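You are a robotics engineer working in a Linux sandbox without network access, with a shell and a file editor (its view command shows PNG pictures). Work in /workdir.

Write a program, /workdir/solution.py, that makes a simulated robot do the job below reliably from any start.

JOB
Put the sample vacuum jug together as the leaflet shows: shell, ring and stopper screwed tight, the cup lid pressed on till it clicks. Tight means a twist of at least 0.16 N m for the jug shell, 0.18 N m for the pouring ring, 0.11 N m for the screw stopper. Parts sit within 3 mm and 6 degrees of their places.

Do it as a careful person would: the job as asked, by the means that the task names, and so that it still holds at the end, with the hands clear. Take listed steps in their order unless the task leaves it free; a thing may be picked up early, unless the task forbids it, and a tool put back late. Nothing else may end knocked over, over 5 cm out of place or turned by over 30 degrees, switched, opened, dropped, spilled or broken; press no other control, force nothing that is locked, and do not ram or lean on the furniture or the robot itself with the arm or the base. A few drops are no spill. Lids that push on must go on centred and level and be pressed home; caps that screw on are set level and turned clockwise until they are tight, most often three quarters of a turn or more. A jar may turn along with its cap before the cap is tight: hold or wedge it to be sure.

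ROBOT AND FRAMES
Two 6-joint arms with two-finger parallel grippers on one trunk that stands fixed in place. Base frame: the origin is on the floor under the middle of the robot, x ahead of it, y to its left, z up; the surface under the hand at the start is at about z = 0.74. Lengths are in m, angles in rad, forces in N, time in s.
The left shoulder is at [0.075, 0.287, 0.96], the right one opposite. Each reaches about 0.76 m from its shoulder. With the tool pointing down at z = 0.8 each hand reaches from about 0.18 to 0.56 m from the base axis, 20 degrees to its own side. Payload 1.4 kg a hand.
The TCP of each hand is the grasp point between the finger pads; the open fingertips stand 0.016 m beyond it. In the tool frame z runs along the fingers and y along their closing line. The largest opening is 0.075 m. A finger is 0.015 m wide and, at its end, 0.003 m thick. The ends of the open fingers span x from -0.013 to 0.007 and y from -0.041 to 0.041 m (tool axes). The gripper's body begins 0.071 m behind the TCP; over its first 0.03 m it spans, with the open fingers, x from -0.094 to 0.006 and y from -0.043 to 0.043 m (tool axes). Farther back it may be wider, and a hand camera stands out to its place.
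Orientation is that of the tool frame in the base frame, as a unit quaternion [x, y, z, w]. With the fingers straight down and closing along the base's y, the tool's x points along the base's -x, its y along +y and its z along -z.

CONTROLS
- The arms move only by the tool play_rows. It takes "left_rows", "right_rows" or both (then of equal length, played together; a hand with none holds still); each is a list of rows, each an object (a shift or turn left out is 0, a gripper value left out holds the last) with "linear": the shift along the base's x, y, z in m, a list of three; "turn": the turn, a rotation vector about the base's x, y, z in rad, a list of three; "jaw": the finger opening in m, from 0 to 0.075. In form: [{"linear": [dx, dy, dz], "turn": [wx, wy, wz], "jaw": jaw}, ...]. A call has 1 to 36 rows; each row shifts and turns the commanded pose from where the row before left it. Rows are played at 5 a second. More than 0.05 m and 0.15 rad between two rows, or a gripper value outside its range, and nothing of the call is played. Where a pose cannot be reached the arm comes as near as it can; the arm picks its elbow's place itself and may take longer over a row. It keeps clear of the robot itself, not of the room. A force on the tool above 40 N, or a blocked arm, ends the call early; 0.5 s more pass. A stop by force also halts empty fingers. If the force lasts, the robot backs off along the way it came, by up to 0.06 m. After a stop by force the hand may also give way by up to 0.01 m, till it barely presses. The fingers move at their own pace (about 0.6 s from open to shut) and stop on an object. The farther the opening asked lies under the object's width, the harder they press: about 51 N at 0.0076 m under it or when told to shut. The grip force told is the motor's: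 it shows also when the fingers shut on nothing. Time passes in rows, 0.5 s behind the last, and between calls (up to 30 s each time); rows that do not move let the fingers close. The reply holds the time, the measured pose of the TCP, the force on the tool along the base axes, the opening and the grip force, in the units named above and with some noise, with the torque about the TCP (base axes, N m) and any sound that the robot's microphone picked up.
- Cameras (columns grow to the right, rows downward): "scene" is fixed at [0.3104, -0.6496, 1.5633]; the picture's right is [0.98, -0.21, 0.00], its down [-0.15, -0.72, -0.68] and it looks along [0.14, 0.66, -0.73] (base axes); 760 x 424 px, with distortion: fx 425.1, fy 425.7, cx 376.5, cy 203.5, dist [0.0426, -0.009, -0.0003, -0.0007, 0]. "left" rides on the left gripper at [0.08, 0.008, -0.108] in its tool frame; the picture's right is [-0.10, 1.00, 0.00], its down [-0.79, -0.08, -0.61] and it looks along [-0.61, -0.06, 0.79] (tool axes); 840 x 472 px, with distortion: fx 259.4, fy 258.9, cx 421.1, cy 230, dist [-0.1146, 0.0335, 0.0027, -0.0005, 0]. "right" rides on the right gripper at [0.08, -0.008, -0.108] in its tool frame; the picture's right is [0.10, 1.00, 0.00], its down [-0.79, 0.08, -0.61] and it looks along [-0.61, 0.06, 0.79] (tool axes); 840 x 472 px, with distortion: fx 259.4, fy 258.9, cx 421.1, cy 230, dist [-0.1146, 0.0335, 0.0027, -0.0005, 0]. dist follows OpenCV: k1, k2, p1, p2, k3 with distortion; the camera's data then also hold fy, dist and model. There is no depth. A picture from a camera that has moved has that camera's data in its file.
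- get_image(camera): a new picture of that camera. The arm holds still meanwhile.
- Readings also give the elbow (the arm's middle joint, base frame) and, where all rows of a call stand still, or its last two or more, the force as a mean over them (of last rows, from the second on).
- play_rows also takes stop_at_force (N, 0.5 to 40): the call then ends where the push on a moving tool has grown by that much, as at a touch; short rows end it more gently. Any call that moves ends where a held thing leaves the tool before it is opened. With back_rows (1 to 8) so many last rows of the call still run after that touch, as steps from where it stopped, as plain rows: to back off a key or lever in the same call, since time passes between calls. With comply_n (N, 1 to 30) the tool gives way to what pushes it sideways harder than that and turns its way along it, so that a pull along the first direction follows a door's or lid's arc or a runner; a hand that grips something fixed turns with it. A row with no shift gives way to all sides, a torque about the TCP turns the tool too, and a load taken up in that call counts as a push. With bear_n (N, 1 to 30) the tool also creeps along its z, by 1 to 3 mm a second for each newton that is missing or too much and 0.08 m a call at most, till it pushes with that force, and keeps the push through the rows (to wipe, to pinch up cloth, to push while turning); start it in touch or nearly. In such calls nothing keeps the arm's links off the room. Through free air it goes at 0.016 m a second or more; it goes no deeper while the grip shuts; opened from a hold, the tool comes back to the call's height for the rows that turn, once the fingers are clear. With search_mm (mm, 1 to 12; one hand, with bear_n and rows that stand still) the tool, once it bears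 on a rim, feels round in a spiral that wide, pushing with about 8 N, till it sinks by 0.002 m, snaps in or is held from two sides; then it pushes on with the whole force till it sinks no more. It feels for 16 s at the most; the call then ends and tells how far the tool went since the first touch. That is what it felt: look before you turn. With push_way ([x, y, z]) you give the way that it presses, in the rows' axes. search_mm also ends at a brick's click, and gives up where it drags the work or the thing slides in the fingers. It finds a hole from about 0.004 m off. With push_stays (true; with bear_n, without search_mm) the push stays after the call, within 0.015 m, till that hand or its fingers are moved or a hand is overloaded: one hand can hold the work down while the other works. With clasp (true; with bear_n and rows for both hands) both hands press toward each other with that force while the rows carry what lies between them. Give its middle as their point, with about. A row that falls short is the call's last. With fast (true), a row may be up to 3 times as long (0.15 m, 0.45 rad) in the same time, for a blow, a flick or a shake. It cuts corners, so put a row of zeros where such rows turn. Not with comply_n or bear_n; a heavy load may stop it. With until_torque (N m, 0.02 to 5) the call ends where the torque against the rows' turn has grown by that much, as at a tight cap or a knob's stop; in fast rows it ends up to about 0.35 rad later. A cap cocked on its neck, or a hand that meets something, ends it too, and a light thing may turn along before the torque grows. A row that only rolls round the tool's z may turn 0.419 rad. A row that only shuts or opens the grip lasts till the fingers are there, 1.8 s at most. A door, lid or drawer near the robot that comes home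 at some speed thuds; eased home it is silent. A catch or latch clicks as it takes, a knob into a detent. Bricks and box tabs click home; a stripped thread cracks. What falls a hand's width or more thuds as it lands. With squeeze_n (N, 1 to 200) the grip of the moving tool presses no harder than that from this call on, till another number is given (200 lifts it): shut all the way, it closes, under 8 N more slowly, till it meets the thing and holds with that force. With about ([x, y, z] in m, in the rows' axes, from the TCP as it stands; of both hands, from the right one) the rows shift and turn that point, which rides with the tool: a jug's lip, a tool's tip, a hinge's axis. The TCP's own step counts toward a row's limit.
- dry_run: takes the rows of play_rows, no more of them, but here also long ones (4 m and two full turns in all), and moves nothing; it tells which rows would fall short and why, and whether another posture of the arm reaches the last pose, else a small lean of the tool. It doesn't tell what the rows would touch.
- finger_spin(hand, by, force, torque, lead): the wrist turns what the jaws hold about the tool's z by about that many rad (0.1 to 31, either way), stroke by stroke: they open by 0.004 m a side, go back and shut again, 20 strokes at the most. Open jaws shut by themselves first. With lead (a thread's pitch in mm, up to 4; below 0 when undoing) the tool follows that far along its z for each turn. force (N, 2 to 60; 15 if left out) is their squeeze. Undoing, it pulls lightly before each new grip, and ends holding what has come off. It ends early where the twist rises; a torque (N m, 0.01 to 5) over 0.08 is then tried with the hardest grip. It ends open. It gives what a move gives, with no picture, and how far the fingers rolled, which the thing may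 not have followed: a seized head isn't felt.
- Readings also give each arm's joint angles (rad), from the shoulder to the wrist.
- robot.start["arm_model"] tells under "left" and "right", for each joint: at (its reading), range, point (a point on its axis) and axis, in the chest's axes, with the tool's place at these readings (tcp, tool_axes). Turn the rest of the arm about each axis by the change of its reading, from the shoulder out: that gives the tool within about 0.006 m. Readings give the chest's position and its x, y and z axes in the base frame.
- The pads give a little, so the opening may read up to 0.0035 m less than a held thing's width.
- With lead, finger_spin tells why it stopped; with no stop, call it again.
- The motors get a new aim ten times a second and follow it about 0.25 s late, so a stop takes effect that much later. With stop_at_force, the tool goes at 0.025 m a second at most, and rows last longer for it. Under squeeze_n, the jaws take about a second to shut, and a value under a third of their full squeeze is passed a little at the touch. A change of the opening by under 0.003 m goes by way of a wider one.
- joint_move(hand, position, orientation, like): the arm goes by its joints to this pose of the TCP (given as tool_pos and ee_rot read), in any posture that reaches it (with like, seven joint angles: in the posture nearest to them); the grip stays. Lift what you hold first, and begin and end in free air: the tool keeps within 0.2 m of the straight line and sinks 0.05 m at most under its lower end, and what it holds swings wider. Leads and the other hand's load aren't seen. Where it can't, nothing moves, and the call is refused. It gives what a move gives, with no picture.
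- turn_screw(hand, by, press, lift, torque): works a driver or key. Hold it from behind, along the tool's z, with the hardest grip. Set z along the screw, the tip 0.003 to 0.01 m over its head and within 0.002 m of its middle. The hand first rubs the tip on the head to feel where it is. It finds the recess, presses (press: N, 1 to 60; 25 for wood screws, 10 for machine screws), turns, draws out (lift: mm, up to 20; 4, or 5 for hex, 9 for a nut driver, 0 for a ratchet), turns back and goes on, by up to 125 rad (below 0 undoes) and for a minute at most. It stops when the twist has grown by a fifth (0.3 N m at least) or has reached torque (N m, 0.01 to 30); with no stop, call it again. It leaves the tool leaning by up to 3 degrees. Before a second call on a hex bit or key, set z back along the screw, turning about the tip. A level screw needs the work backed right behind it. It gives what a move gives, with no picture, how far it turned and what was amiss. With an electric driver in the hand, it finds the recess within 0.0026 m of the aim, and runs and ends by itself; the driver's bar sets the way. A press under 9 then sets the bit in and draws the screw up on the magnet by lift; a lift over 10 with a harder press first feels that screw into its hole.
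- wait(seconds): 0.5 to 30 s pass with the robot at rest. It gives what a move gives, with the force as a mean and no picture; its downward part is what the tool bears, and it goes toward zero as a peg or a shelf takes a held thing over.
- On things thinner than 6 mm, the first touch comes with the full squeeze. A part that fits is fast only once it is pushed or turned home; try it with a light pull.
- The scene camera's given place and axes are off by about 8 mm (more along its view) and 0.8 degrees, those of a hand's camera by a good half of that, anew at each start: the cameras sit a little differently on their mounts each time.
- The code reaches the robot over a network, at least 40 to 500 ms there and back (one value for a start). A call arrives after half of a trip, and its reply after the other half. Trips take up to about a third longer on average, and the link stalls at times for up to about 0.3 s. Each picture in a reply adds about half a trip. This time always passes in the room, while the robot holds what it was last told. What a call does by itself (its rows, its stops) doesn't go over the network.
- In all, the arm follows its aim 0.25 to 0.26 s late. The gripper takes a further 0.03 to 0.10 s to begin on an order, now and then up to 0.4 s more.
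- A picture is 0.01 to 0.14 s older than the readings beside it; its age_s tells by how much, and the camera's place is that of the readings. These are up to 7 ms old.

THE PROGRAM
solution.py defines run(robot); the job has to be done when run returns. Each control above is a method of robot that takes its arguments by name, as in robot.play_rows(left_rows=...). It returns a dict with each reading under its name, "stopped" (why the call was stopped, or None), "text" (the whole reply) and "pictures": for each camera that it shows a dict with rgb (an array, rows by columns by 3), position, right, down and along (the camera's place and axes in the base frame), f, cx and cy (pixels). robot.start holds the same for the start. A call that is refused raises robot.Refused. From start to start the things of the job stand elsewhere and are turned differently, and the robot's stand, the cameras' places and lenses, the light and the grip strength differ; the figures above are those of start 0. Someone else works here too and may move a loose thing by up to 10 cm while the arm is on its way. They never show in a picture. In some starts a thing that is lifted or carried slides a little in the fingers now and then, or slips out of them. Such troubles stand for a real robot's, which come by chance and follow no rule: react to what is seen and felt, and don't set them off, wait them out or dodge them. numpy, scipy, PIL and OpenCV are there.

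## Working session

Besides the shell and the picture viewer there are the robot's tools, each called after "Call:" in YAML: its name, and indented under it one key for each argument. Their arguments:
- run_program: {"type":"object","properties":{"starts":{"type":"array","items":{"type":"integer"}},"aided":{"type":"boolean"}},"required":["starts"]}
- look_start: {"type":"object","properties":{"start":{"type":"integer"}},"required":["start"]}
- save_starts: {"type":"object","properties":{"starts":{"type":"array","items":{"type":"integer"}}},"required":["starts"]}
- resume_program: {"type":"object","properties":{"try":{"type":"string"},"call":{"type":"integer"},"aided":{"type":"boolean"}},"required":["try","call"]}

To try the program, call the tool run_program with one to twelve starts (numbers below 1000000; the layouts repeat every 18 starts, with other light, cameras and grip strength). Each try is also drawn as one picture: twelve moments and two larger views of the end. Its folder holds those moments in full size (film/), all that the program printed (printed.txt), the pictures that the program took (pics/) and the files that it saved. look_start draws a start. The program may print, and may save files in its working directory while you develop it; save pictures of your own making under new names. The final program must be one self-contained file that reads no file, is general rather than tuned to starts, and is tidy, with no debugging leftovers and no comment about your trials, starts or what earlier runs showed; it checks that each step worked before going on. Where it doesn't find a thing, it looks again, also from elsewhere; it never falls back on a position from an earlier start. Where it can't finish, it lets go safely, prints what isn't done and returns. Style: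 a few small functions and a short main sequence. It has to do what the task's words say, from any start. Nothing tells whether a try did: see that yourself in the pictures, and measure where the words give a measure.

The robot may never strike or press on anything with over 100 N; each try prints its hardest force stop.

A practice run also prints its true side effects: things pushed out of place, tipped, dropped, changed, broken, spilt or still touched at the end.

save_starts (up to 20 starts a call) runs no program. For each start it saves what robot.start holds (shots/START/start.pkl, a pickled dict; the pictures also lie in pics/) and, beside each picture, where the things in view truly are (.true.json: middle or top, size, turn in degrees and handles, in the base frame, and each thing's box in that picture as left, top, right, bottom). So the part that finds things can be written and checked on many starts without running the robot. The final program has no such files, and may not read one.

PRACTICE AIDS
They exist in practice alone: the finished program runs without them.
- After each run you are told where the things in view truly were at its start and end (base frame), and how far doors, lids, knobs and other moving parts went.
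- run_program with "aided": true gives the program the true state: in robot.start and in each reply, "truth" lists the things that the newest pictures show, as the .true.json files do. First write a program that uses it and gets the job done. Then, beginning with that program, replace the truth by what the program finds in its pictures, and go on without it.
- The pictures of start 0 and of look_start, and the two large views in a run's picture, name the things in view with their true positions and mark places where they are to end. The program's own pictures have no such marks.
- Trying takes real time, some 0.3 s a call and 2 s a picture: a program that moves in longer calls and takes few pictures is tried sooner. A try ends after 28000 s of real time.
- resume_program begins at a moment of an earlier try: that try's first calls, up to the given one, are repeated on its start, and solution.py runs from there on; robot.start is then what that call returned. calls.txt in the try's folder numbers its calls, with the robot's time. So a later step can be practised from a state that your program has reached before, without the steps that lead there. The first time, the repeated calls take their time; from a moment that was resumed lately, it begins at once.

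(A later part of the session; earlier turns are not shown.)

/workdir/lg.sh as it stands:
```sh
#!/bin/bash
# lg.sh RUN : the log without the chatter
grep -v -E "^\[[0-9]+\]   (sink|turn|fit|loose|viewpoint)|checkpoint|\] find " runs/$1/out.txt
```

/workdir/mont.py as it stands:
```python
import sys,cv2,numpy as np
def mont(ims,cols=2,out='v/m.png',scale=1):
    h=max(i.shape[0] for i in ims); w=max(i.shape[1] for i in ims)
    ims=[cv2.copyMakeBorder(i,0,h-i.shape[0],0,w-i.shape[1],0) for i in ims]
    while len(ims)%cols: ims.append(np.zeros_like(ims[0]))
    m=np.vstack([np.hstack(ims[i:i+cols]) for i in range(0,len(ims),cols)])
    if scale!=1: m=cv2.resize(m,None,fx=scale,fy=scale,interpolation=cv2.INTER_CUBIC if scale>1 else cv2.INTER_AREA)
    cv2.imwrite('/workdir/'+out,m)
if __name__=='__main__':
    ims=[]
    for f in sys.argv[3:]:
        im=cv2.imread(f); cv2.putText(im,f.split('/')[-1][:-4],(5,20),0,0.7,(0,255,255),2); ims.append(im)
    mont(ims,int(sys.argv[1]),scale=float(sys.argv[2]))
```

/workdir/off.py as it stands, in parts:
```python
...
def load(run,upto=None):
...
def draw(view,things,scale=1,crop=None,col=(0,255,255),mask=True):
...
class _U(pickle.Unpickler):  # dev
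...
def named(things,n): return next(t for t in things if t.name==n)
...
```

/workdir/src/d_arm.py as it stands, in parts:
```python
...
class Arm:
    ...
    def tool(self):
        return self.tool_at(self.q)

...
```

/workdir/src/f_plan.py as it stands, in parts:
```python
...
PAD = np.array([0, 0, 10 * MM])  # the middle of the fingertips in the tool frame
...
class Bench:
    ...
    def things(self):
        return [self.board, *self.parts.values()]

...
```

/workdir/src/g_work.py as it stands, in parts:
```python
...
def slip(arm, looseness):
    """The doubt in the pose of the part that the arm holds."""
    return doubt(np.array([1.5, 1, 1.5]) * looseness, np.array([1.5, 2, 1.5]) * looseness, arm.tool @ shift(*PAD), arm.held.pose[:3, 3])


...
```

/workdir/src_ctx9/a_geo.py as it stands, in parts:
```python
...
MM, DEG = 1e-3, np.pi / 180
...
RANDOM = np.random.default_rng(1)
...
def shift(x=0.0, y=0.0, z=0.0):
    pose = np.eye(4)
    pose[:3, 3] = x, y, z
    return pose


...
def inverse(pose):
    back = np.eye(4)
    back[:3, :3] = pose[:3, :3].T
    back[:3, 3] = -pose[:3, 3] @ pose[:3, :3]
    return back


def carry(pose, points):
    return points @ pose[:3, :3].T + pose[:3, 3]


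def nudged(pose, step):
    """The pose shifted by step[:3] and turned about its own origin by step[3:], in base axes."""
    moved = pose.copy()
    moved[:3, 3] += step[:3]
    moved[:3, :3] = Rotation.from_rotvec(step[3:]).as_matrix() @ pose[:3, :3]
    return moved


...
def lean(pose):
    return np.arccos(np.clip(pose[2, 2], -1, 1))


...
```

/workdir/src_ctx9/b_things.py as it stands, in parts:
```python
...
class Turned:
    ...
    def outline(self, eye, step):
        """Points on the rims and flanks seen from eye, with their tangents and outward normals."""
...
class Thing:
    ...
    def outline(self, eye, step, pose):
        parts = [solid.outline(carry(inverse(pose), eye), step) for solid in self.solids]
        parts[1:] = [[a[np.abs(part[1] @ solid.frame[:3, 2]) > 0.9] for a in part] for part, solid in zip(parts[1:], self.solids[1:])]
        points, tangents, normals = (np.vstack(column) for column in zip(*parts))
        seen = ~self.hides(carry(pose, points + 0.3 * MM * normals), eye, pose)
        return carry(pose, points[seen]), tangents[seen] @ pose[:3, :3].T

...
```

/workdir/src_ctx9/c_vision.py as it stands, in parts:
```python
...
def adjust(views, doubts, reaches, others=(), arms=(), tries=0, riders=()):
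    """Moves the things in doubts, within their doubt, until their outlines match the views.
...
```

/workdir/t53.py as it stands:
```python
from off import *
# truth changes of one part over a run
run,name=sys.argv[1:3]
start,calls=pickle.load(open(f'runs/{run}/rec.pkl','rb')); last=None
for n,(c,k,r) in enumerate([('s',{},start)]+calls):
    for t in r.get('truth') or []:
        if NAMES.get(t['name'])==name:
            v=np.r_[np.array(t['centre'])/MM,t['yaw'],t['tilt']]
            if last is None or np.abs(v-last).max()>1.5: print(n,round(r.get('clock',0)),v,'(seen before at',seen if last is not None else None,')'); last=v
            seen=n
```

```bash
cd /workdir && cat > t82.py <<'E'
from off import *
from off import _U
ims=[]
for run,tag in [a.split(':') for a in sys.argv[1:]]:
    f=glob.glob(f'runs/{run}/keep/{tag}*.pkl')[0]
    n,truth,(views,things)=_U(open(f,'rb')).load()
    print(f,truth['handle']['centre'],truth['handle']['tilt'],truth['handle'].get('yaw'),truth['handle']['call'],views[-1].arm.width)
    ims.append(draw(views[-1],[named(things,'handle')]))
while len(ims)%2: ims.append(ims[-1]*0)
cv2.imwrite('v.png',np.vstack([np.hstack(ims[i:i+2]) for i in range(0,len(ims),2)]))
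E
python3 t82.py 022_start109:375 022_start109:383 022_start109:385 022_start109:395; python3 t53.py 022_start109 handle | tail; sed -n 375,402p runs/022_start109/calls.txt | cut -c1-200
```

```text
runs/022_start109/keep/375_hover_handle.pkl [0.729, 0.047, 0.765] 90 -110.0 375 0.0363
runs/022_start109/keep/383_measure_handle.pkl [0.701, 0.064, 0.813] 86 -64.0 383 0.0112
runs/022_start109/keep/385_measure_handle.pkl [0.314, 0.237, 0.83] 72 15.0 385 0.011
runs/022_start109/keep/395_down_handle.pkl [0.301, 0.228, 0.762] 90 18.0 395 0.0352
0 0 [ 729.   47.  765. -110.   90.] (seen before at None )
381 762 [706.  61. 782. -62.  85.] (seen before at 380 )
382 764 [701.  64. 813. -64.  86.] (seen before at 381 )
384 779 [314. 236. 830.  15.  72.] (seen before at 383 )
386 789 [315. 235. 793.  14.  73.] (seen before at 385 )
387 790 [314. 235. 791.  14.  73.] (seen before at 386 )
388 791 [314. 233. 791.  14.  73.] (seen before at 387 )
391 795 [313. 232. 788.  13.  73.] (seen before at 390 )
392 797 [301. 228. 762.  18.  90.] (seen before at 391 )
375 754.2 s get_image
376 755.9 s play_rows
377 757.1 s play_rows
378 758.3 s play_rows
379 759.8 s play_rows
380 761.0 s play_rows
381 762.4 s play_rows
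382 764.4 s play_rows
383 764.9 s get_image
384 779.4 s play_rows
385 779.9 s get_image
386 789.1 s play_rows
387 790.3 s play_rows
388 791.4 s play_rows
389 792.7 s play_rows
390 793.9 s play_rows
391 795.0 s play_rows
392 796.8 s play_rows
393 798.2 s play_rows
394 799.8 s play_rows
395 800.2 s get_image
396 802.5 s wait
397 803.8 s play_rows
398 805.6 s play_rows
399 807.4 s play_rows
400 809.0 s play_rows
401 811.0 s wait
402 812.2 s play_rows
```

View /workdir/v.png

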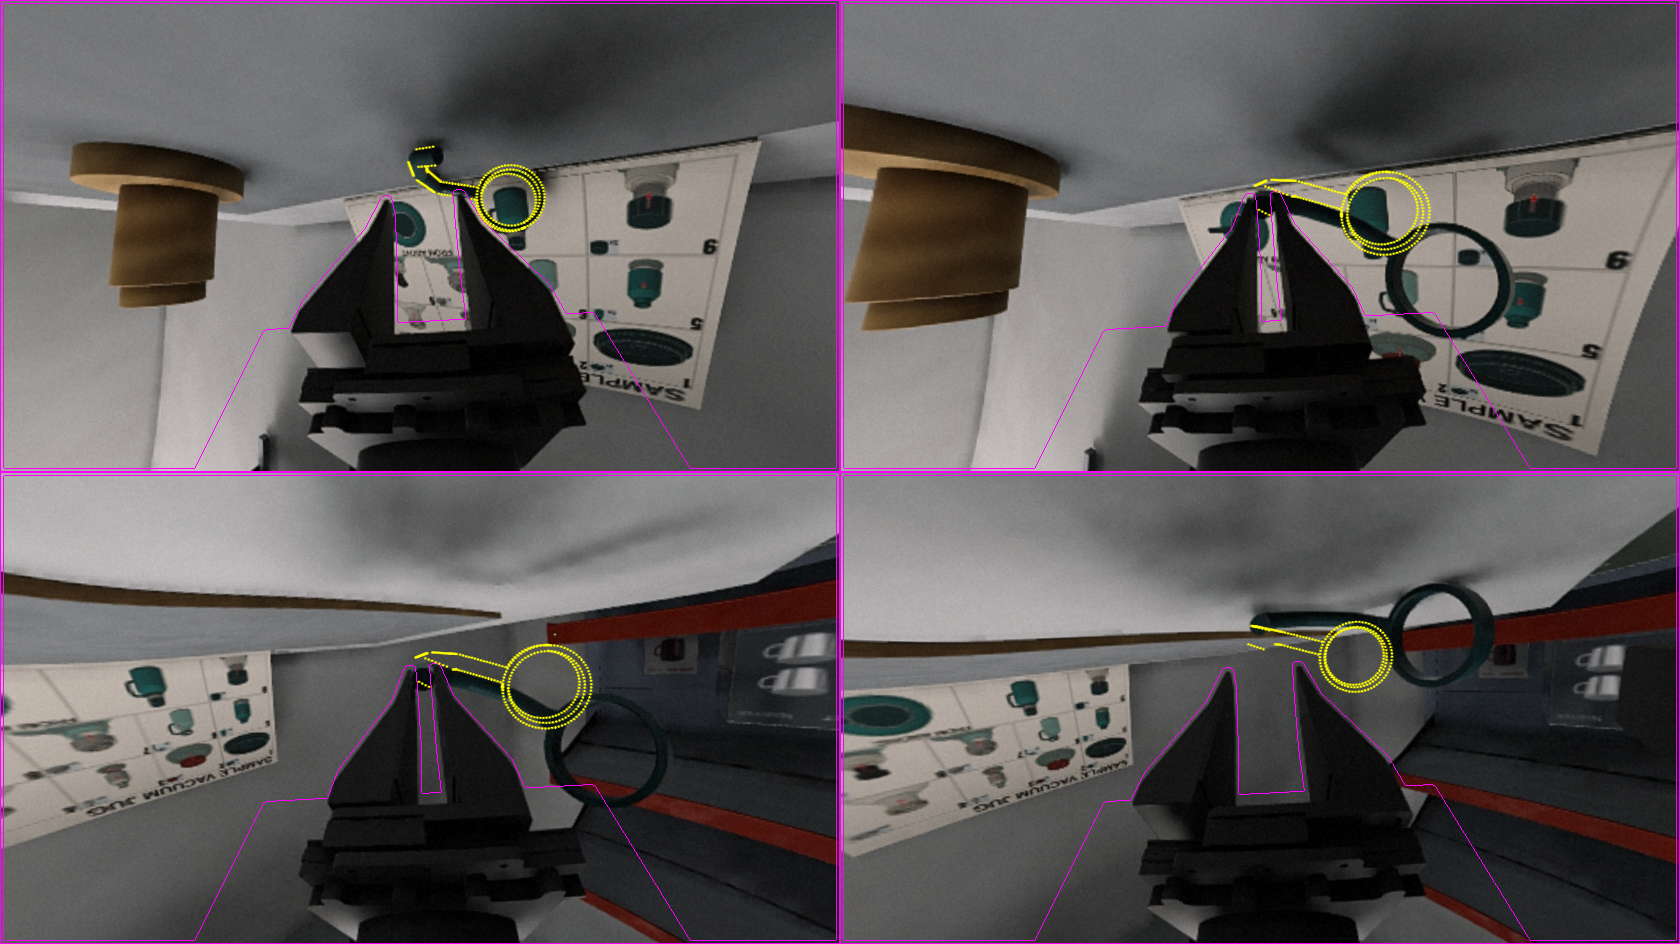

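```bash
cd /workdir && cat > t83.py <<'E'
import pickle,sys,glob,re
for run in sorted(glob.glob('runs/02[02]_start*')):
    start,calls=pickle.load(open(run+'/rec.pkl','rb'))
    for i,(n,k,r) in enumerate(calls):
        t=r.get('text','')
        if r.get('stopped') or 'out of reach' in t:
            print(run[5:],i+1,r.get('stopped'),[l[:330] for l in t.split('\n') if 'reach' in l])
E
python3 t83.py; cat src/c_vision.py | sed -n 150,290p
```

```text
020_start101 777 stopped in row 18 (right hand): the held thing left the tool; the commanded pose is now the measured one []
020_start90 441 None ['left hand out of reach, approached as far as the arm can: row 1 (row 1: joint 4 at its end (1 is at the shoulder); short by 0.005 m and 0.017 rad)']
020_start95 606 None ['left hand out of reach, approached as far as the arm can: row 3 (row 3: joint 4 at its end (1 is at the shoulder); short by 0.009 m and 0.0 rad)']
020_start96 101 stopped in row 1 (left hand): the held thing left the tool; the commanded pose is now the measured one []
020_start99 551 None ['left hand out of reach, approached as far as the arm can: row 2 (row 2: joint 4 at its end (1 is at the shoulder); short by 0.017 m and 0.017 rad)']
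022_start103 515 stopped in row 15 (right hand): the held thing left the tool; the commanded pose is now the measured one []
022_start104 69 stopped in row 1 (right hand): the held thing left the tool; the commanded pose is now the measured one []
022_start104 848 stopped in row 9 (right hand): the held thing left the tool; the commanded pose is now the measured one []
022_start106 178 None ["left hand out of reach, approached as far as the arm can: row 2 (row 2: the arm would meet the robot's body; short by 0.011 m and 0.0 rad)"]
022_start108 157 stopped in row 11 (left hand): the held thing left the tool; the commanded pose is now the measured one []
022_start108 422 stopped in row 1 (right hand): the held thing left the tool; the commanded pose is now the measured one []
022_start108 509 None ['right hand out of reach, approached as far as the arm can: row 1 (row 1: joint 4 at its end (1 is at the shoulder); short by 0.01 m and 0.017 rad)']
022_start108 517 stopped in row 1 (right hand): the held thing left the tool; the commanded pose is now the measured one []
022_start108 618 stopped in row 5 (right hand): the held thing left the tool; the commanded pose is now the measured one []
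022_start109 400 None ['left hand out of reach, approached as far as the arm can: row 3 (row 3: joint 6 at its end (1 is at the shoulder); short by 0.018 m and 0.0 rad)']
022_start109 405 None ['left hand out of reach, approached as far as the arm can: row 1 (row 1: joint 6 at its end (1 is at the shoulder); short by 0.015 m and 0.0 rad)']
022_start109 407 None ["left hand out of reach, approached as far as the arm can: row 1 (row 1: the arm would meet the robot's body; short by 0.004 m and 0.017 rad)"]
022_start109 412 None ['left hand out of reach, approached as far as the arm can: row 1 (row 1: joint 6 at its end (1 is at the shoulder); short by 0.017 m and 0.0 rad)']
022_start109 414 None ["left hand out of reach, approached as far as the arm can: row 1 (row 1: the arm would meet the robot's body; short by 0.004 m and 0.017 rad)"]
022_start109 416 None ["left hand out of reach, approached as far as the arm can: row 1 (row 1: the arm would meet the robot's body; short by 0.004 m and 0.017 rad)"]
022_start109 418 None ["left hand out of reach, approached as far as the arm can: row 1 (row 1: the arm would meet the robot's body; short by 0.004 m and 0.017 rad)"]
022_start109 420 None ["left hand out of reach, approached as far as the arm can: row 1 (row 1: the arm would meet the robot's body; short by 0.004 m and 0.017 rad)"]
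022_start109 422 None ["left hand out of reach, approached as far as the arm can: row 1 (row 1: the arm would meet the robot's body; short by 0.004 m and 0.017 rad)"]
022_start111 444 stopped in row 12 (right hand): the held thing left the tool; the commanded pose is now the measured one []
022_start112 1083 stopped in row 25 (right hand): the held thing left the tool; the commanded pose is now the measured one []
    return np.clip(np.min(margins, 0), 0, 1).astype(np.float32)


def settle(offsets, strengths, jacobian, prior, reach, tries=0):
    """The step that lays the outline points on edges; it is expected near prior, with a spread of one."""
    def weigh(moved, width):
        return strengths * np.exp(-0.5 * ((offsets - moved[:, None]) / width) ** 2)

    def descend(step, widest):
        for width in np.repeat([w for w in (12, 8, 5, 3, 2, 1.3, 0.8) if w <= widest], 5):
            moved = jacobian @ step
            votes = weigh(moved, width)
            total = votes.sum(1)
            weight = total / (total + 0.15) / (2 * width) ** 2
            miss = (votes * offsets).sum(1) / (total + 1e-9) - moved
            normal = jacobian.T @ (jacobian * weight[:, None]) + np.eye(len(step))
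            step = step + 1.4 * np.linalg.solve(normal, jacobian.T @ (weight * miss) + prior - step)
        return step

    def score(step, width):
        return np.log1p(weigh(jacobian @ step, width).sum(1) / 0.15).sum() / 4 - 0.5 * ((step - prior) ** 2).sum()

    seeds = sorted(prior + RANDOM.normal(size=(tries, len(prior))), key=lambda seed: -score(seed, 2.0))
    found = [descend(np.zeros(len(prior)), reach / 2)] + [descend(seed, 2) for seed in seeds[:5]]
    return max(found, key=lambda step: score(step, 0.8))


def rigid_jacobian(points, gain, origin):
    return np.c_[gain, np.cross(points - origin, gain)]


def doubt(shifts, turns, frame=np.eye(4), origin=None):
    """How far (mm, degrees) a pose at origin may be off along and about the axes of frame, as a matrix of steps."""
    axes, lever = frame[:3, :3], np.zeros(3) if origin is None else origin - frame[:3, 3]
    return np.block([[axes, np.cross(axes.T, lever).T], [np.zeros((3, 3)), axes]]) * np.r_[np.ones(3) * shifts * MM, np.ones(3) * turns * DEG]


def adjust(views, doubts, reaches, others=(), arms=(), tries=0, riders=()):
    """Moves the things in doubts, within their doubt, until their outlines match the views.

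    Each view may wobble a little, and the errors of the arms that are given are fitted along.
    The riders also go along with the first of the things.
    Returns, for each thing, the share of its outline that lies on edges.
    """
    things, starts = list(doubts), [thing.pose for thing in doubts]
    first_view = len(ARM_DOUBT) * len(arms)
    first_thing = first_view + 6 * len(views)
    state = np.concatenate([arm.errors / ARM_DOUBT for arm in arms] + [view.wobble / view.doubt for view in views] + [np.zeros(6 * len(things))])
    for reach in reaches:
        rows = []
        for i, view in enumerate(views):
            effect = view.effect() * ARM_DOUBT if arms else None
            for j, thing in enumerate(things):
                points, tangents = view.outline(thing, thing.pose, [*things, *others], 5 if arms else 3)
                if len(points) > 5:
                    offsets, strengths, gain = view.edges(points, tangents, reach)
                    jacobian, camera = np.zeros((len(points), len(state))), -rigid_jacobian(points, gain, view.pose[:3, 3])
                    if arms:
                        jacobian[:, len(ARM_DOUBT) * arms.index(view.arm):][:, :len(ARM_DOUBT)] = camera @ effect
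                    jacobian[:, first_view + 6 * i:][:, :6] = camera * view.doubt
                    for k in (j, 0)[:1 + (thing in riders)]:
                        jacobian[:, first_thing + 6 * k:][:, :6] = rigid_jacobian(points, gain, things[k].pose[:3, 3]) @ doubts[things[k]]
                    rows.append((offsets, strengths, jacobian, np.full((len(points), 1), j)))
        if not rows:
            return dict.fromkeys(things, 0.0)
        offsets, strengths, jacobian, owners = (np.vstack(column) for column in zip(*rows))
        step = settle(offsets, strengths, jacobian, -state, reach, tries * (reach > 4))
        state = state + step
        for arm, errors in zip(arms, state[:first_view].reshape(-1, len(ARM_DOUBT))):
            arm.set_errors(errors * ARM_DOUBT)
        for view, wobble in zip(views, state[first_view:first_thing].reshape(-1, 6)):
            view.wobble = wobble * view.doubt
        for thing, start, change in zip(things, starts, state[first_thing:].reshape(-1, 6)):
            thing.pose = nudged(start, doubts[thing] @ change)
        for thing in riders:
            thing.pose = things[0].pose @ inverse(starts[0]) @ thing.pose
    hits = (strengths * (np.abs(offsets - (jacobian @ step)[:, None]) < 1.0)).max(1)
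    return {thing: hits[owners[:, 0] == j].sum() / ((owners == j).sum() + 10) for j, thing in enumerate(things)}


# ---------------------------------------------------------------- calibrating the arms

# Doubt in an arm's joint zeros, its foot's place, its camera's place and axes relative to the fingers, and its foot's tilt.
ARM_DOUBT = np.r_[np.array([0.6, 0.3, 0.25, 4, 4, 4]) * DEG, np.array([3, 3, 3, 0.3, 0.3, 0.3]) * MM, np.full(5, 0.3 * DEG)]
MOUNT_DOUBT = np.r_[np.array([3, 3, 8]) * MM, np.full(3, 0.3 * DEG)]
WOBBLE = np.r_[np.full(3, 0.4 * MM), np.full(3, 0.08 * DEG)]


def balance(arm, views):
    """Finds the gains that make the greys in the arm's pictures neutral and of middle brightness."""
    arm.gain = 128 / np.maximum(np.median([np.percentile(view.rgb[:300], 65, axis=(0, 1)) for view in views], 0), 20)


def fit_mount(arm, views):
    """Finds where the camera sits on the gripper from the edges of the fingers in its pictures."""
    lines = [(a * (1, side, 1), b * (1, side, 1)) for side in (1, -1)
             for a, b in itertools.pairwise(FINGER_EDGE + (0, views[0].width / 2, 0))]
    points, tangents = np.array([(a + (b - a) * f, unit(b - a)) for a, b in lines
                                 for f in np.linspace(0.15, 0.85, 2 + int(np.linalg.norm(b - a) / 0.003))]).transpose(1, 0, 2)
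    state = np.zeros(6)
    for view in views:
        view.mask[:] = 0
    for reach, tries in ((24, 600), (6, 0), (3, 0)):
        rows = []
        for view in views:
            tool, camera = arm.tool_at(view.q), view.pose
            offsets, strengths, gain = view.edges(carry(tool, points), tangents @ tool[:3, :3].T, reach)
            rows.append((offsets, strengths, -rigid_jacobian(carry(inverse(arm.mount), points), gain @ camera[:3, :3], 0) * MOUNT_DOUBT))
        state = state + settle(*(np.vstack(column) for column in zip(*rows)), -state, reach, tries)
        arm.mount = arm.seen_mount = arm.given_mount @ nudged(np.eye(4), state * MOUNT_DOUBT)
    for view in views:
        view.mask = view.gripper_mask()


def rough_calibration(views, arms):
    """First figures for the wrists' errors and the board's place, from where the wooden post shows."""
    sightings = []
    for view in views:
        wood = ((colour_match(view.colours(1.5), "wood") > 0.5) & (view.mask == 0)).astype(np.uint8)
        count, labels, stats, middles = cv2.connectedComponentsWithStats(wood)
        for i in 1 + np.flatnonzero(stats[1:, 4] > 600):
            cut = view.mask[cv2.dilate((labels == i).astype(np.uint8), np.ones((5, 5))) > 0].any()
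            sightings.append((view, middles[i], 12 if cut else 3))
    places = np.array(list(itertools.product(np.arange(0.2, 0.9, 0.01), np.arange(-0.7, 0.7, 0.01), [BOARD_Z + 0.045])))
    apart = np.array([np.linalg.norm(view.project(places) - middle, axis=1) for view, middle, _ in sightings]).reshape(-1, len(places))
    best = np.exp(-0.5 * (apart / 30) ** 2).sum(0).argmax()
    sightings = list(itertools.compress(sightings, apart[:, best] < 80))
    if len(sightings) < 4:
        raise Trouble("the work board is not in sight")

    def misses(x):
        for arm, errors in zip(arms, x[2:].reshape(2, 3)):
            arm.set_errors(np.r_[0, 0, 0, errors, np.zeros(11)])
        seen = np.ravel([(view.project(np.array([*x[:2], BOARD_Z + 0.045])) - middle) / doubt for view, middle, doubt in sightings])
        return np.r_[seen / (1 + seen ** 2 / 4) ** 0.25, x[2:] / (3 * DEG)]

    x = least_squares(misses, np.r_[places[best, :2], np.zeros(6)], x_scale=0.01).x
    misses(x)
    return Board(shift(*(x[:2] - FIXTURES["post"]), BOARD_Z))
```

```bash
cd /workdir && python3 t82.py 022_start112:401_measure 022_start112:403_measure 022_start113:360_measure 022_start108:420_measure; ./lg.sh 022_start112 | cut -c1-200 | sed -n '/^\[39[0-9]\]/,/^\[70/p' | grep -v " jug \|route" | head -50; python3 - <<'E'
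import pickle
start,calls=pickle.load(open('/workdir/runs/022_start109/rec.pkl','rb'))
print(calls[404][2]['text'][-700:])
E
```

```text
runs/022_start112/keep/401_measure_handle.pkl [0.668, -0.301, 0.797] 47 -153.0 401 0.0112
runs/022_start112/keep/403_measure_handle.pkl [0.294, -0.029, 0.907] 0 -91.0 403 0.0112
runs/022_start113/keep/360_measure_handle.pkl [0.666, 0.102, 0.819] 92 -103.0 360 0.0151
runs/022_start108/keep/420_measure_handle.pkl [0.68, -0.24, 0.767] 93 120.0 420 0.0
[390] pick handle right width 0.012199999999999999 tilt 32 match 0.46 moved [ 0.494  0.41  -1.017 -0.166 -0.162  0.08 ] off truth [ 0.141  0.059 -1.978] lean 45.9/46 age 0
[398]  at grasp [-0.341  0.032  0.288  0.082  0.128  0.047] [ 0.4  0.6 -0.1] [-0.439 -0.577 -2.629 -0.427  0.102  0.186]
[399]  closed 0.0112 [ 0.1 -0.6  0.6]
[401]  measure handle 0.66 [ 0.367 -1.214 -1.363 -0.76   0.101 -0.359] off truth [ 1.116 -1.101 -2.435] lean 47.7/47 age 0
[403]  measure handle 0.58 [  7.226 -13.088  13.928  11.26   -1.318  -6.695] off truth [ 3.072 -2.299  9.088] lean 11.0/0 age 0
[403]  aligned handle est [ 10.846 -12.514  69.589] true [  2. -31.] (mid est [  8.013 -32.493]) ages 0,0 off truth [ 2.922 -2.427  8.746] lean 10.7/0 age 0
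[415]  measure handle 0.54 [-2.296 -8.461  8.18   8.863 -2.409 -0.04 ] off truth [ 1.628 -4.094 12.011] lean 11.4/9 age 0
[415]  aligned handle est [ 0.279 -7.109 51.477] true [ -5. -25.] (mid est [ -0.321 -27.558]) ages 0,0 off truth [ 1.607 -4.26  11.765] lean 11.1/9 age 0
[417]  rests handle 0 50.28814597389619
[435]  measure handle 0.54 [ 1.882 -7.437 13.707 10.905 -2.83  -3.208] off truth [ 4.749 -7.654 15.972] lean 13.2/12 age 0
[435]  aligned handle est [ 6.848 -2.031 58.787] true [ -2. -14.] (mid est [  4.512 -20.056]) ages 0,0 off truth [ 5.04  -7.676 16.573] lean 13.6/12 age 0
[438]  rests handle 1 48.824093511548924
[452]  rests handle 2 39.49274639717337
[467]  rests handle 3 37.804181554711654
[484]  rests handle 4 36.96796503855349
[499]  measure handle 0.57 [-2.623 17.704 -5.814 -2.132 -2.099  4.171] off truth [ 0.77   0.406 -0.769] lean 3.7/5 age 0
[499]  aligned handle est [-3.539 17.616 32.523] true [ -1. -28.] (mid est [ -6.422 -12.83 ]) ages 0,0 off truth [ 0.106  0.55  -1.056] lean 4.5/5 age 0
[506]  rests handle 5 33.00278961022518
[521]  rests handle 6 32.94804988937694
[534]  rests handle 7 33.414870629078216
[546]  rests handle 8 32.847617929333
[558]  rests handle 9 33.241953542150426
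[569]  measure handle 0.71 [ 0.003  0.064  0.383  0.189  0.005 -0.003] off truth [0.484 1.852 0.044] lean 0.2/1 age 0
[569]  aligned handle est [-1.206  0.025 39.525] true [  2. -42.] (mid est [ -4.019 -27.927]) ages 0,0 off truth [-0.491  1.453 -0.039] lean 0.6/1 age 0
[577]  rests handle 10 33.55194229911973
[588]  rests handle 11 33.407889128473144
[599]  rests handle 12 33.47791238656384
[613]  rests handle 13 33.790714421469524
[625]  rests handle 14 33.173614649394835
[635]  rests handle 15 33.61587569313696
[635] TROUBLE the handle does not go on
[641]  measure handle 0.82 [ 0.035  0.148  0.04   0.109  0.    -0.092] off truth [ 0.318 -0.667 -1.004] lean 43.4/44 age 0
[653] set down handle 0.68 [-0.24  -1.631 -2.073] lean 44.0/44 age 0
[685] plan handle 2000 4 0.6
[687] pick handle right width 0.062 tilt 12 match 0.73 moved [-2.324  0.386  0.6    0.514  0.192 -0.118] off truth [-2.635 -1.291 -0.569] lean 44.4/44 age 0
[692]  at grasp [-0.564  0.034 -0.618  0.128  0.238  0.155] [ 0.4 -0.3  0.5] [-2.872  2.939 -1.913  0.243  0.257 -0.015]
[693]  closed 0.0609 [-0.2  0.2  0.1]
[695]  measure handle 0.65 [ 0.257 -0.375  0.572  0.01  -0.397 -0.573] off truth [-2.407 -0.524 -0.583] lean 44.7/45 age 0
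[697]  measure handle 0.58 [-0.407 -0.195 -1.122  0.023  0.009 -0.136] off truth [-1.895  0.246 -1.411] lean 0.3/1 age 0
[697]  aligned handle est [ 1.42  -1.98  55.262] true [-12. -28.] (mid est [-11.437 -26.771]) ages 0,0 off truth [-1.902  0.355 -1.531] lean 0.3/1 age 0
[701]  measure handle 0.55 [ 0.237  0.01   0.348  0.072 -0.026  0.062] off truth [-1.342  0.933 -2.466] lean 0.2/1 age 0
[1.035, 0.541, 0.0, 2.142, 0.881, 2.529, 2.058]
left_elbow: [0.1401, 0.1661, 1.1862]
left hand out of reach, approached as far as the arm can: row 1 (row 1: joint 6 at its end (1 is at the shoulder); short by 0.015 m and 0.0 rad)
right_tool_pos: [0.2022, -0.5185, 1.0221]
right_ee_rot: [0.251, 0.963, -0.06, 0.075]
right_contact_force: [-0.1, -0.4, 0.3]
right_moment: [-0.02, -0.01, -0.02]
right_width: 0.075
right_grasp_force: 0.1
right_joint angles: [-0.925, -0.058, 0.0, 1.702, 1.304, 1.571, -0.415]
right_elbow: [0.0631, -0.3039, 1.224]
left joints allow a turn about the tool's z of: [0.0, 0.0]
chest position: [-0.0, -0.0, 0.9599]
chest axes: [[1.0, 0.0, 0.0], [0.0, 1.0, 0.0], [0.0, 0.0, 1.0]]
```

View /workdir/v.png

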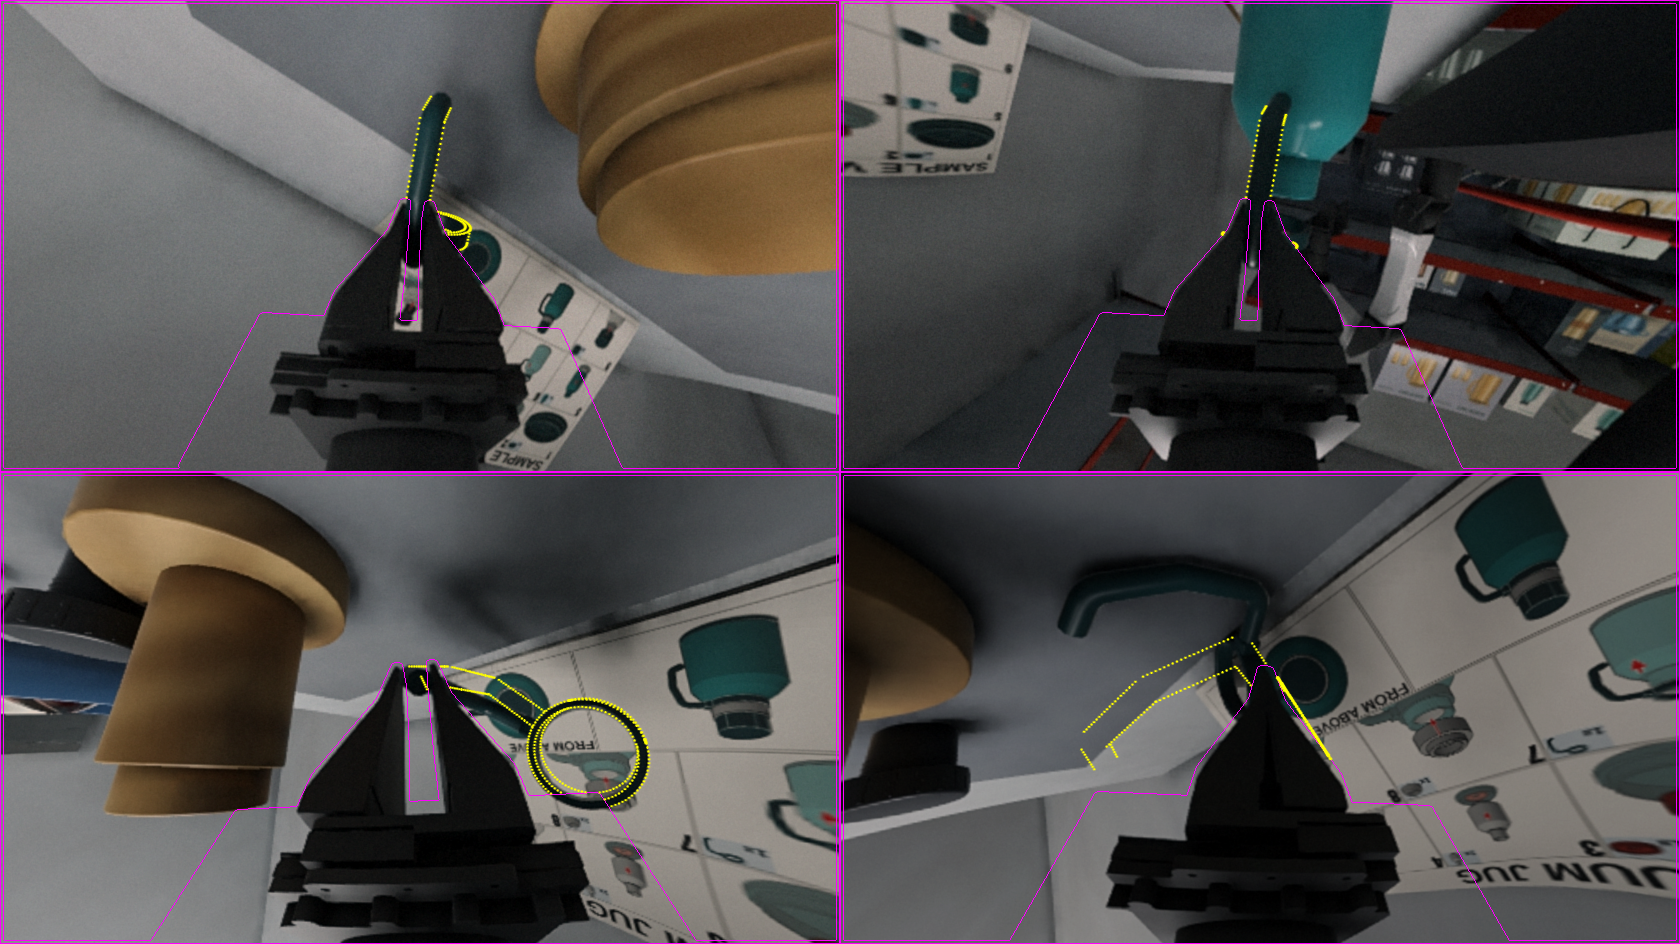

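```bash
cd /workdir && ./lg.sh 022_start112 | cut -c1-200 | sed -n '/^\[403\]/,/^\[57/p' | grep " jug "; cat > t84.py <<'E'
from off import *
from off import _U
import re
# re-run the handle measurement from its pre-measure pose
def starts(run):
    for l in open(f'runs/{run}/out.txt'):
        m=re.match(r'\[(\d+)\]  measure handle ([\d.]+) \[([^\]]*)\]',l)
        if m: yield int(m[1]),float(m[2]),np.array(m[3].split(),float)*np.repeat([MM,DEG],3)
for run in sys.argv[1:]:
    for n,m0,step in starts(run):
        if m0>0.66 and np.abs(step[3:]).max()<5*DEG: continue
        _,truth,(views,things)=_U(open(f'runs/{run}/keep/{n:03d}_measure_handle.pkl','rb')).load()
        part=named(things[1:],'handle'); v=views[0]; arm=v.arm; t=truth['handle']
        if t['call']!=n or arm.width<0.001: continue
        err=lambda:(round(np.linalg.norm(carry(part.pose,part.middle)-t['centre'])/MM),round(lean(part.pose)/DEG-t['tilt']))
        old=err(); part.pose=start=nudged(part.pose,-step); e0=err(); pad=arm.tool@shift(*PAD); t0=time.time()
        def fit(pose,L):
            part.pose=pose; m=adjust([v],{part:slip(arm,L)},(max(6,8*L),4,2.5),things,tries=200+int(150*L))[part]
            return round(float(m),2),round(m*(10+len(v.outline(part,part.pose,things,3)[0]))),err()
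        base=[fit(start,L) for L in (0.3,1,3)]
        out=[]
        for spread in (11,25):
            f=[fit(pad@nudged(np.eye(4),s)@inverse(pad)@start,3) for s in RANDOM.normal(size=(70,6))*np.repeat([2*MM,spread*DEG],3)]
            out.append((max(f),max(f,key=lambda x:x[0]*x[1])))
        print(run[4:],n,'start',e0,'old',old,base,'\n      ',out,round(time.time()-t0),flush=True)
E
(OMP_NUM_THREADS=1 timeout 550 python3 t84.py 022_start109 022_start113 022_start112 > o1.txt 2>&1 &  OMP_NUM_THREADS=1 timeout 550 python3 t84.py 022_start108 022_start106 022_start110 022_start104 > o2.txt 2>&1; wait); cat o1.txt o2.txt
```

```text
[403]  jug shell 1 [0.7  0.54] [-2.558 -2.569 -0.262]
[415]  jug shell 1 [0.75 0.6 ] [-1.98  -0.768 -1.003]
[435]  jug shell 3 [0.48 0.25] [-5.4   -4.918 -1.474]
[499]  jug shell 3 [0.15 0.33] [0.592 3.714 0.123]
[569]  jug shell 3 [0.22 0.71] [-1.818  5.256  1.375]
start109 383 start (31, 6) old (31, 23) [(0.12, 34, (32, 7)), (0.17, 48, (33, 5)), (0.25, 75, (30, 9))] 
       [((0.37, 116, (34, 14)), (0.37, 116, (34, 14))), ((0.45, 27, (42, -31)), (0.3, 126, (28, -2)))] 12
start109 385 start (29, 19) old (28, 19) [(0.16, 53, (28, 19)), (0.17, 56, (28, 19)), (0.19, 64, (33, 23))] 
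       [((0.28, 102, (4, 3)), (0.28, 102, (4, 3))), ((0.32, 113, (4, 3)), (0.32, 113, (4, 3)))] 9
start113 360 start (26, 2) old (6, 12) [(0.17, 52, (26, 2)), (0.2, 63, (26, 4)), (0.29, 88, (23, 7))] 
       [((0.5, 155, (2, -7)), (0.5, 155, (2, -7))), ((0.76, 251, (2, -1)), (0.76, 251, (2, -1)))] 11
start113 362 start (4, 12) old (5, 0) [(0.18, 63, (4, 12)), (0.21, 72, (3, 12)), (0.23, 72, (3, 3))] 
       [((0.36, 118, (5, 2)), (0.36, 118, (5, 2))), ((0.31, 38, (38, 4)), (0.28, 87, (14, 2)))] 14
start112 401 start (2, 0) old (3, 1) [(0.63, 83, (2, 1)), (0.66, 86, (3, 1)), (0.66, 87, (4, 0))] 
       [((0.67, 88, (4, 0)), (0.67, 88, (3, 0))), ((0.69, 39, (14, -18)), (0.53, 97, (27, -24)))] 12
start112 403 start (3, 0) old (10, 11) [(0.38, 50, (4, 0)), (0.38, 51, (4, 0)), (0.39, 53, (5, 0))] 
       [((0.51, 37, (17, 20)), (0.41, 55, (5, 0))), ((0.63, 39, (10, 17)), (0.63, 39, (10, 17)))] 11
start112 415 start (8, -6) old (13, 2) [(0.43, 32, (8, -6)), (0.44, 32, (9, -6)), (0.44, 36, (9, -4))] 
       [((0.58, 33, (11, -2)), (0.54, 45, (10, 7))), ((0.36, 36, (4, 4)), (0.31, 44, (12, 10)))] 12
start112 435 start (11, -10) old (18, 1) [(0.45, 27, (11, -10)), (0.47, 28, (11, -9)), (0.48, 29, (10, -8))] 
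       [((0.62, 34, (20, 2)), (0.6, 53, (27, 10))), ((0.57, 48, (19, 2)), (0.57, 48, (19, 2)))] 11
start112 499 start (16, -3) old (1, -1) [(0.2, 11, (16, -3)), (0.23, 13, (16, -3)), (0.35, 33, (14, -3))] 
       [((0.56, 27, (5, -2)), (0.5, 58, (25, 4))), ((0.39, 29, (34, 37)), (0.28, 73, (56, 21)))] 12
start112 695 start (3, 0) old (3, 0) [(0.65, 231, (3, 0)), (0.65, 228, (3, 0)), (0.65, 228, (3, 0))] 
       [((0.65, 229, (3, 0)), (0.65, 229, (3, 0))), ((0.65, 229, (3, 0)), (0.65, 229, (3, 0)))] 15
start112 697 start (2, -1) old (2, -1) [(0.58, 202, (2, -1)), (0.57, 202, (2, -1)), (0.57, 201, (2, -1))] 
       [((0.58, 206, (3, -1)), (0.58, 206, (3, -1))), ((0.58, 206, (3, -1)), (0.58, 206, (3, -1)))] 14
start112 701 start (3, -1) old (3, -1) [(0.55, 196, (3, -1)), (0.55, 195, (3, -1)), (0.55, 196, (3, -1))] 
       [((0.55, 197, (3, -1)), (0.55, 197, (3, -1))), ((0.55, 193, (3, -1)), (0.55, 193, (3, -1)))] 14
start108 475 start (10, 2) old (6, 0) [(0.03, 6, (10, 2)), (0.18, 39, (9, 4)), (0.4, 80, (9, 3))] 
       [((0.7, 125, (4, 0)), (0.7, 125, (4, 0))), ((0.47, 88, (6, 1)), (0.47, 88, (6, 1)))] 10
start108 505 start (12, -15) old (3, -1) [(0.12, 24, (11, -15)), (0.17, 31, (10, -13)), (0.63, 76, (9, -7))] 
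       [((0.84, 95, (3, -1)), (0.84, 95, (3, -1))), ((0.81, 91, (3, -2)), (0.8, 96, (5, -1)))] 9
start106 551 start (3, -1) old (1, 1) [(0.55, 68, (3, -1)), (0.59, 73, (3, -1)), (0.61, 78, (3, -1))] 
       [((0.68, 86, (2, 1)), (0.68, 86, (2, 1))), ((0.67, 86, (6, 4)), (0.65, 93, (2, 4)))] 11
start106 578 start (3, -4) old (3, -4) [(0.65, 87, (3, -4)), (0.65, 87, (2, -3)), (0.65, 87, (2, -3))] 
       [((0.68, 90, (2, -2)), (0.68, 90, (2, -2))), ((0.67, 87, (1, -3)), (0.67, 87, (1, -3)))] 11
start110 361 start (5, 0) old (2, 0) [(0.26, 105, (6, 1)), (0.26, 107, (6, 1)), (0.51, 197, (2, 0))] 
       [((0.52, 199, (2, 0)), (0.52, 199, (2, 0))), ((0.52, 200, (2, 0)), (0.52, 200, (2, 0)))] 14
start110 364 start (3, 0) old (3, 0) [(0.62, 241, (3, 0)), (0.64, 248, (4, 0)), (0.64, 248, (4, 0))] 
       [((0.65, 250, (4, 0)), (0.65, 250, (4, 0))), ((0.64, 248, (4, 0)), (0.64, 248, (4, 0)))] 14
start110 366 start (4, 0) old (4, 0) [(0.6, 232, (4, 0)), (0.6, 231, (4, 0)), (0.6, 231, (4, 0))] 
       [((0.6, 234, (4, 0)), (0.6, 234, (4, 0))), ((0.6, 233, (4, 0)), (0.6, 233, (4, 0)))] 15
start104 414 start (1, 1) old (1, 1) [(0.65, 230, (1, 1)), (0.66, 233, (1, 1)), (0.65, 233, (1, 1))] 
       [((0.66, 236, (1, 1)), (0.66, 236, (1, 1))), ((0.66, 235, (1, 1)), (0.66, 235, (1, 1)))] 14
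start104 417 start (1, 0) old (2, 1) [(0.5, 180, (2, 1)), (0.54, 192, (2, 1)), (0.53, 190, (2, 1))] 
       [((0.54, 193, (2, 1)), (0.54, 193, (2, 0))), ((0.55, 195, (2, 1)), (0.55, 195, (2, 1)))] 15
start104 421 start (1, 0) old (1, 0) [(0.48, 173, (1, 0)), (0.49, 174, (1, 0)), (0.49, 175, (1, 0))] 
       [((0.49, 175, (1, 0)), (0.49, 175, (1, 0))), ((0.48, 173, (1, 0)), (0.48, 173, (1, 0)))] 15
```

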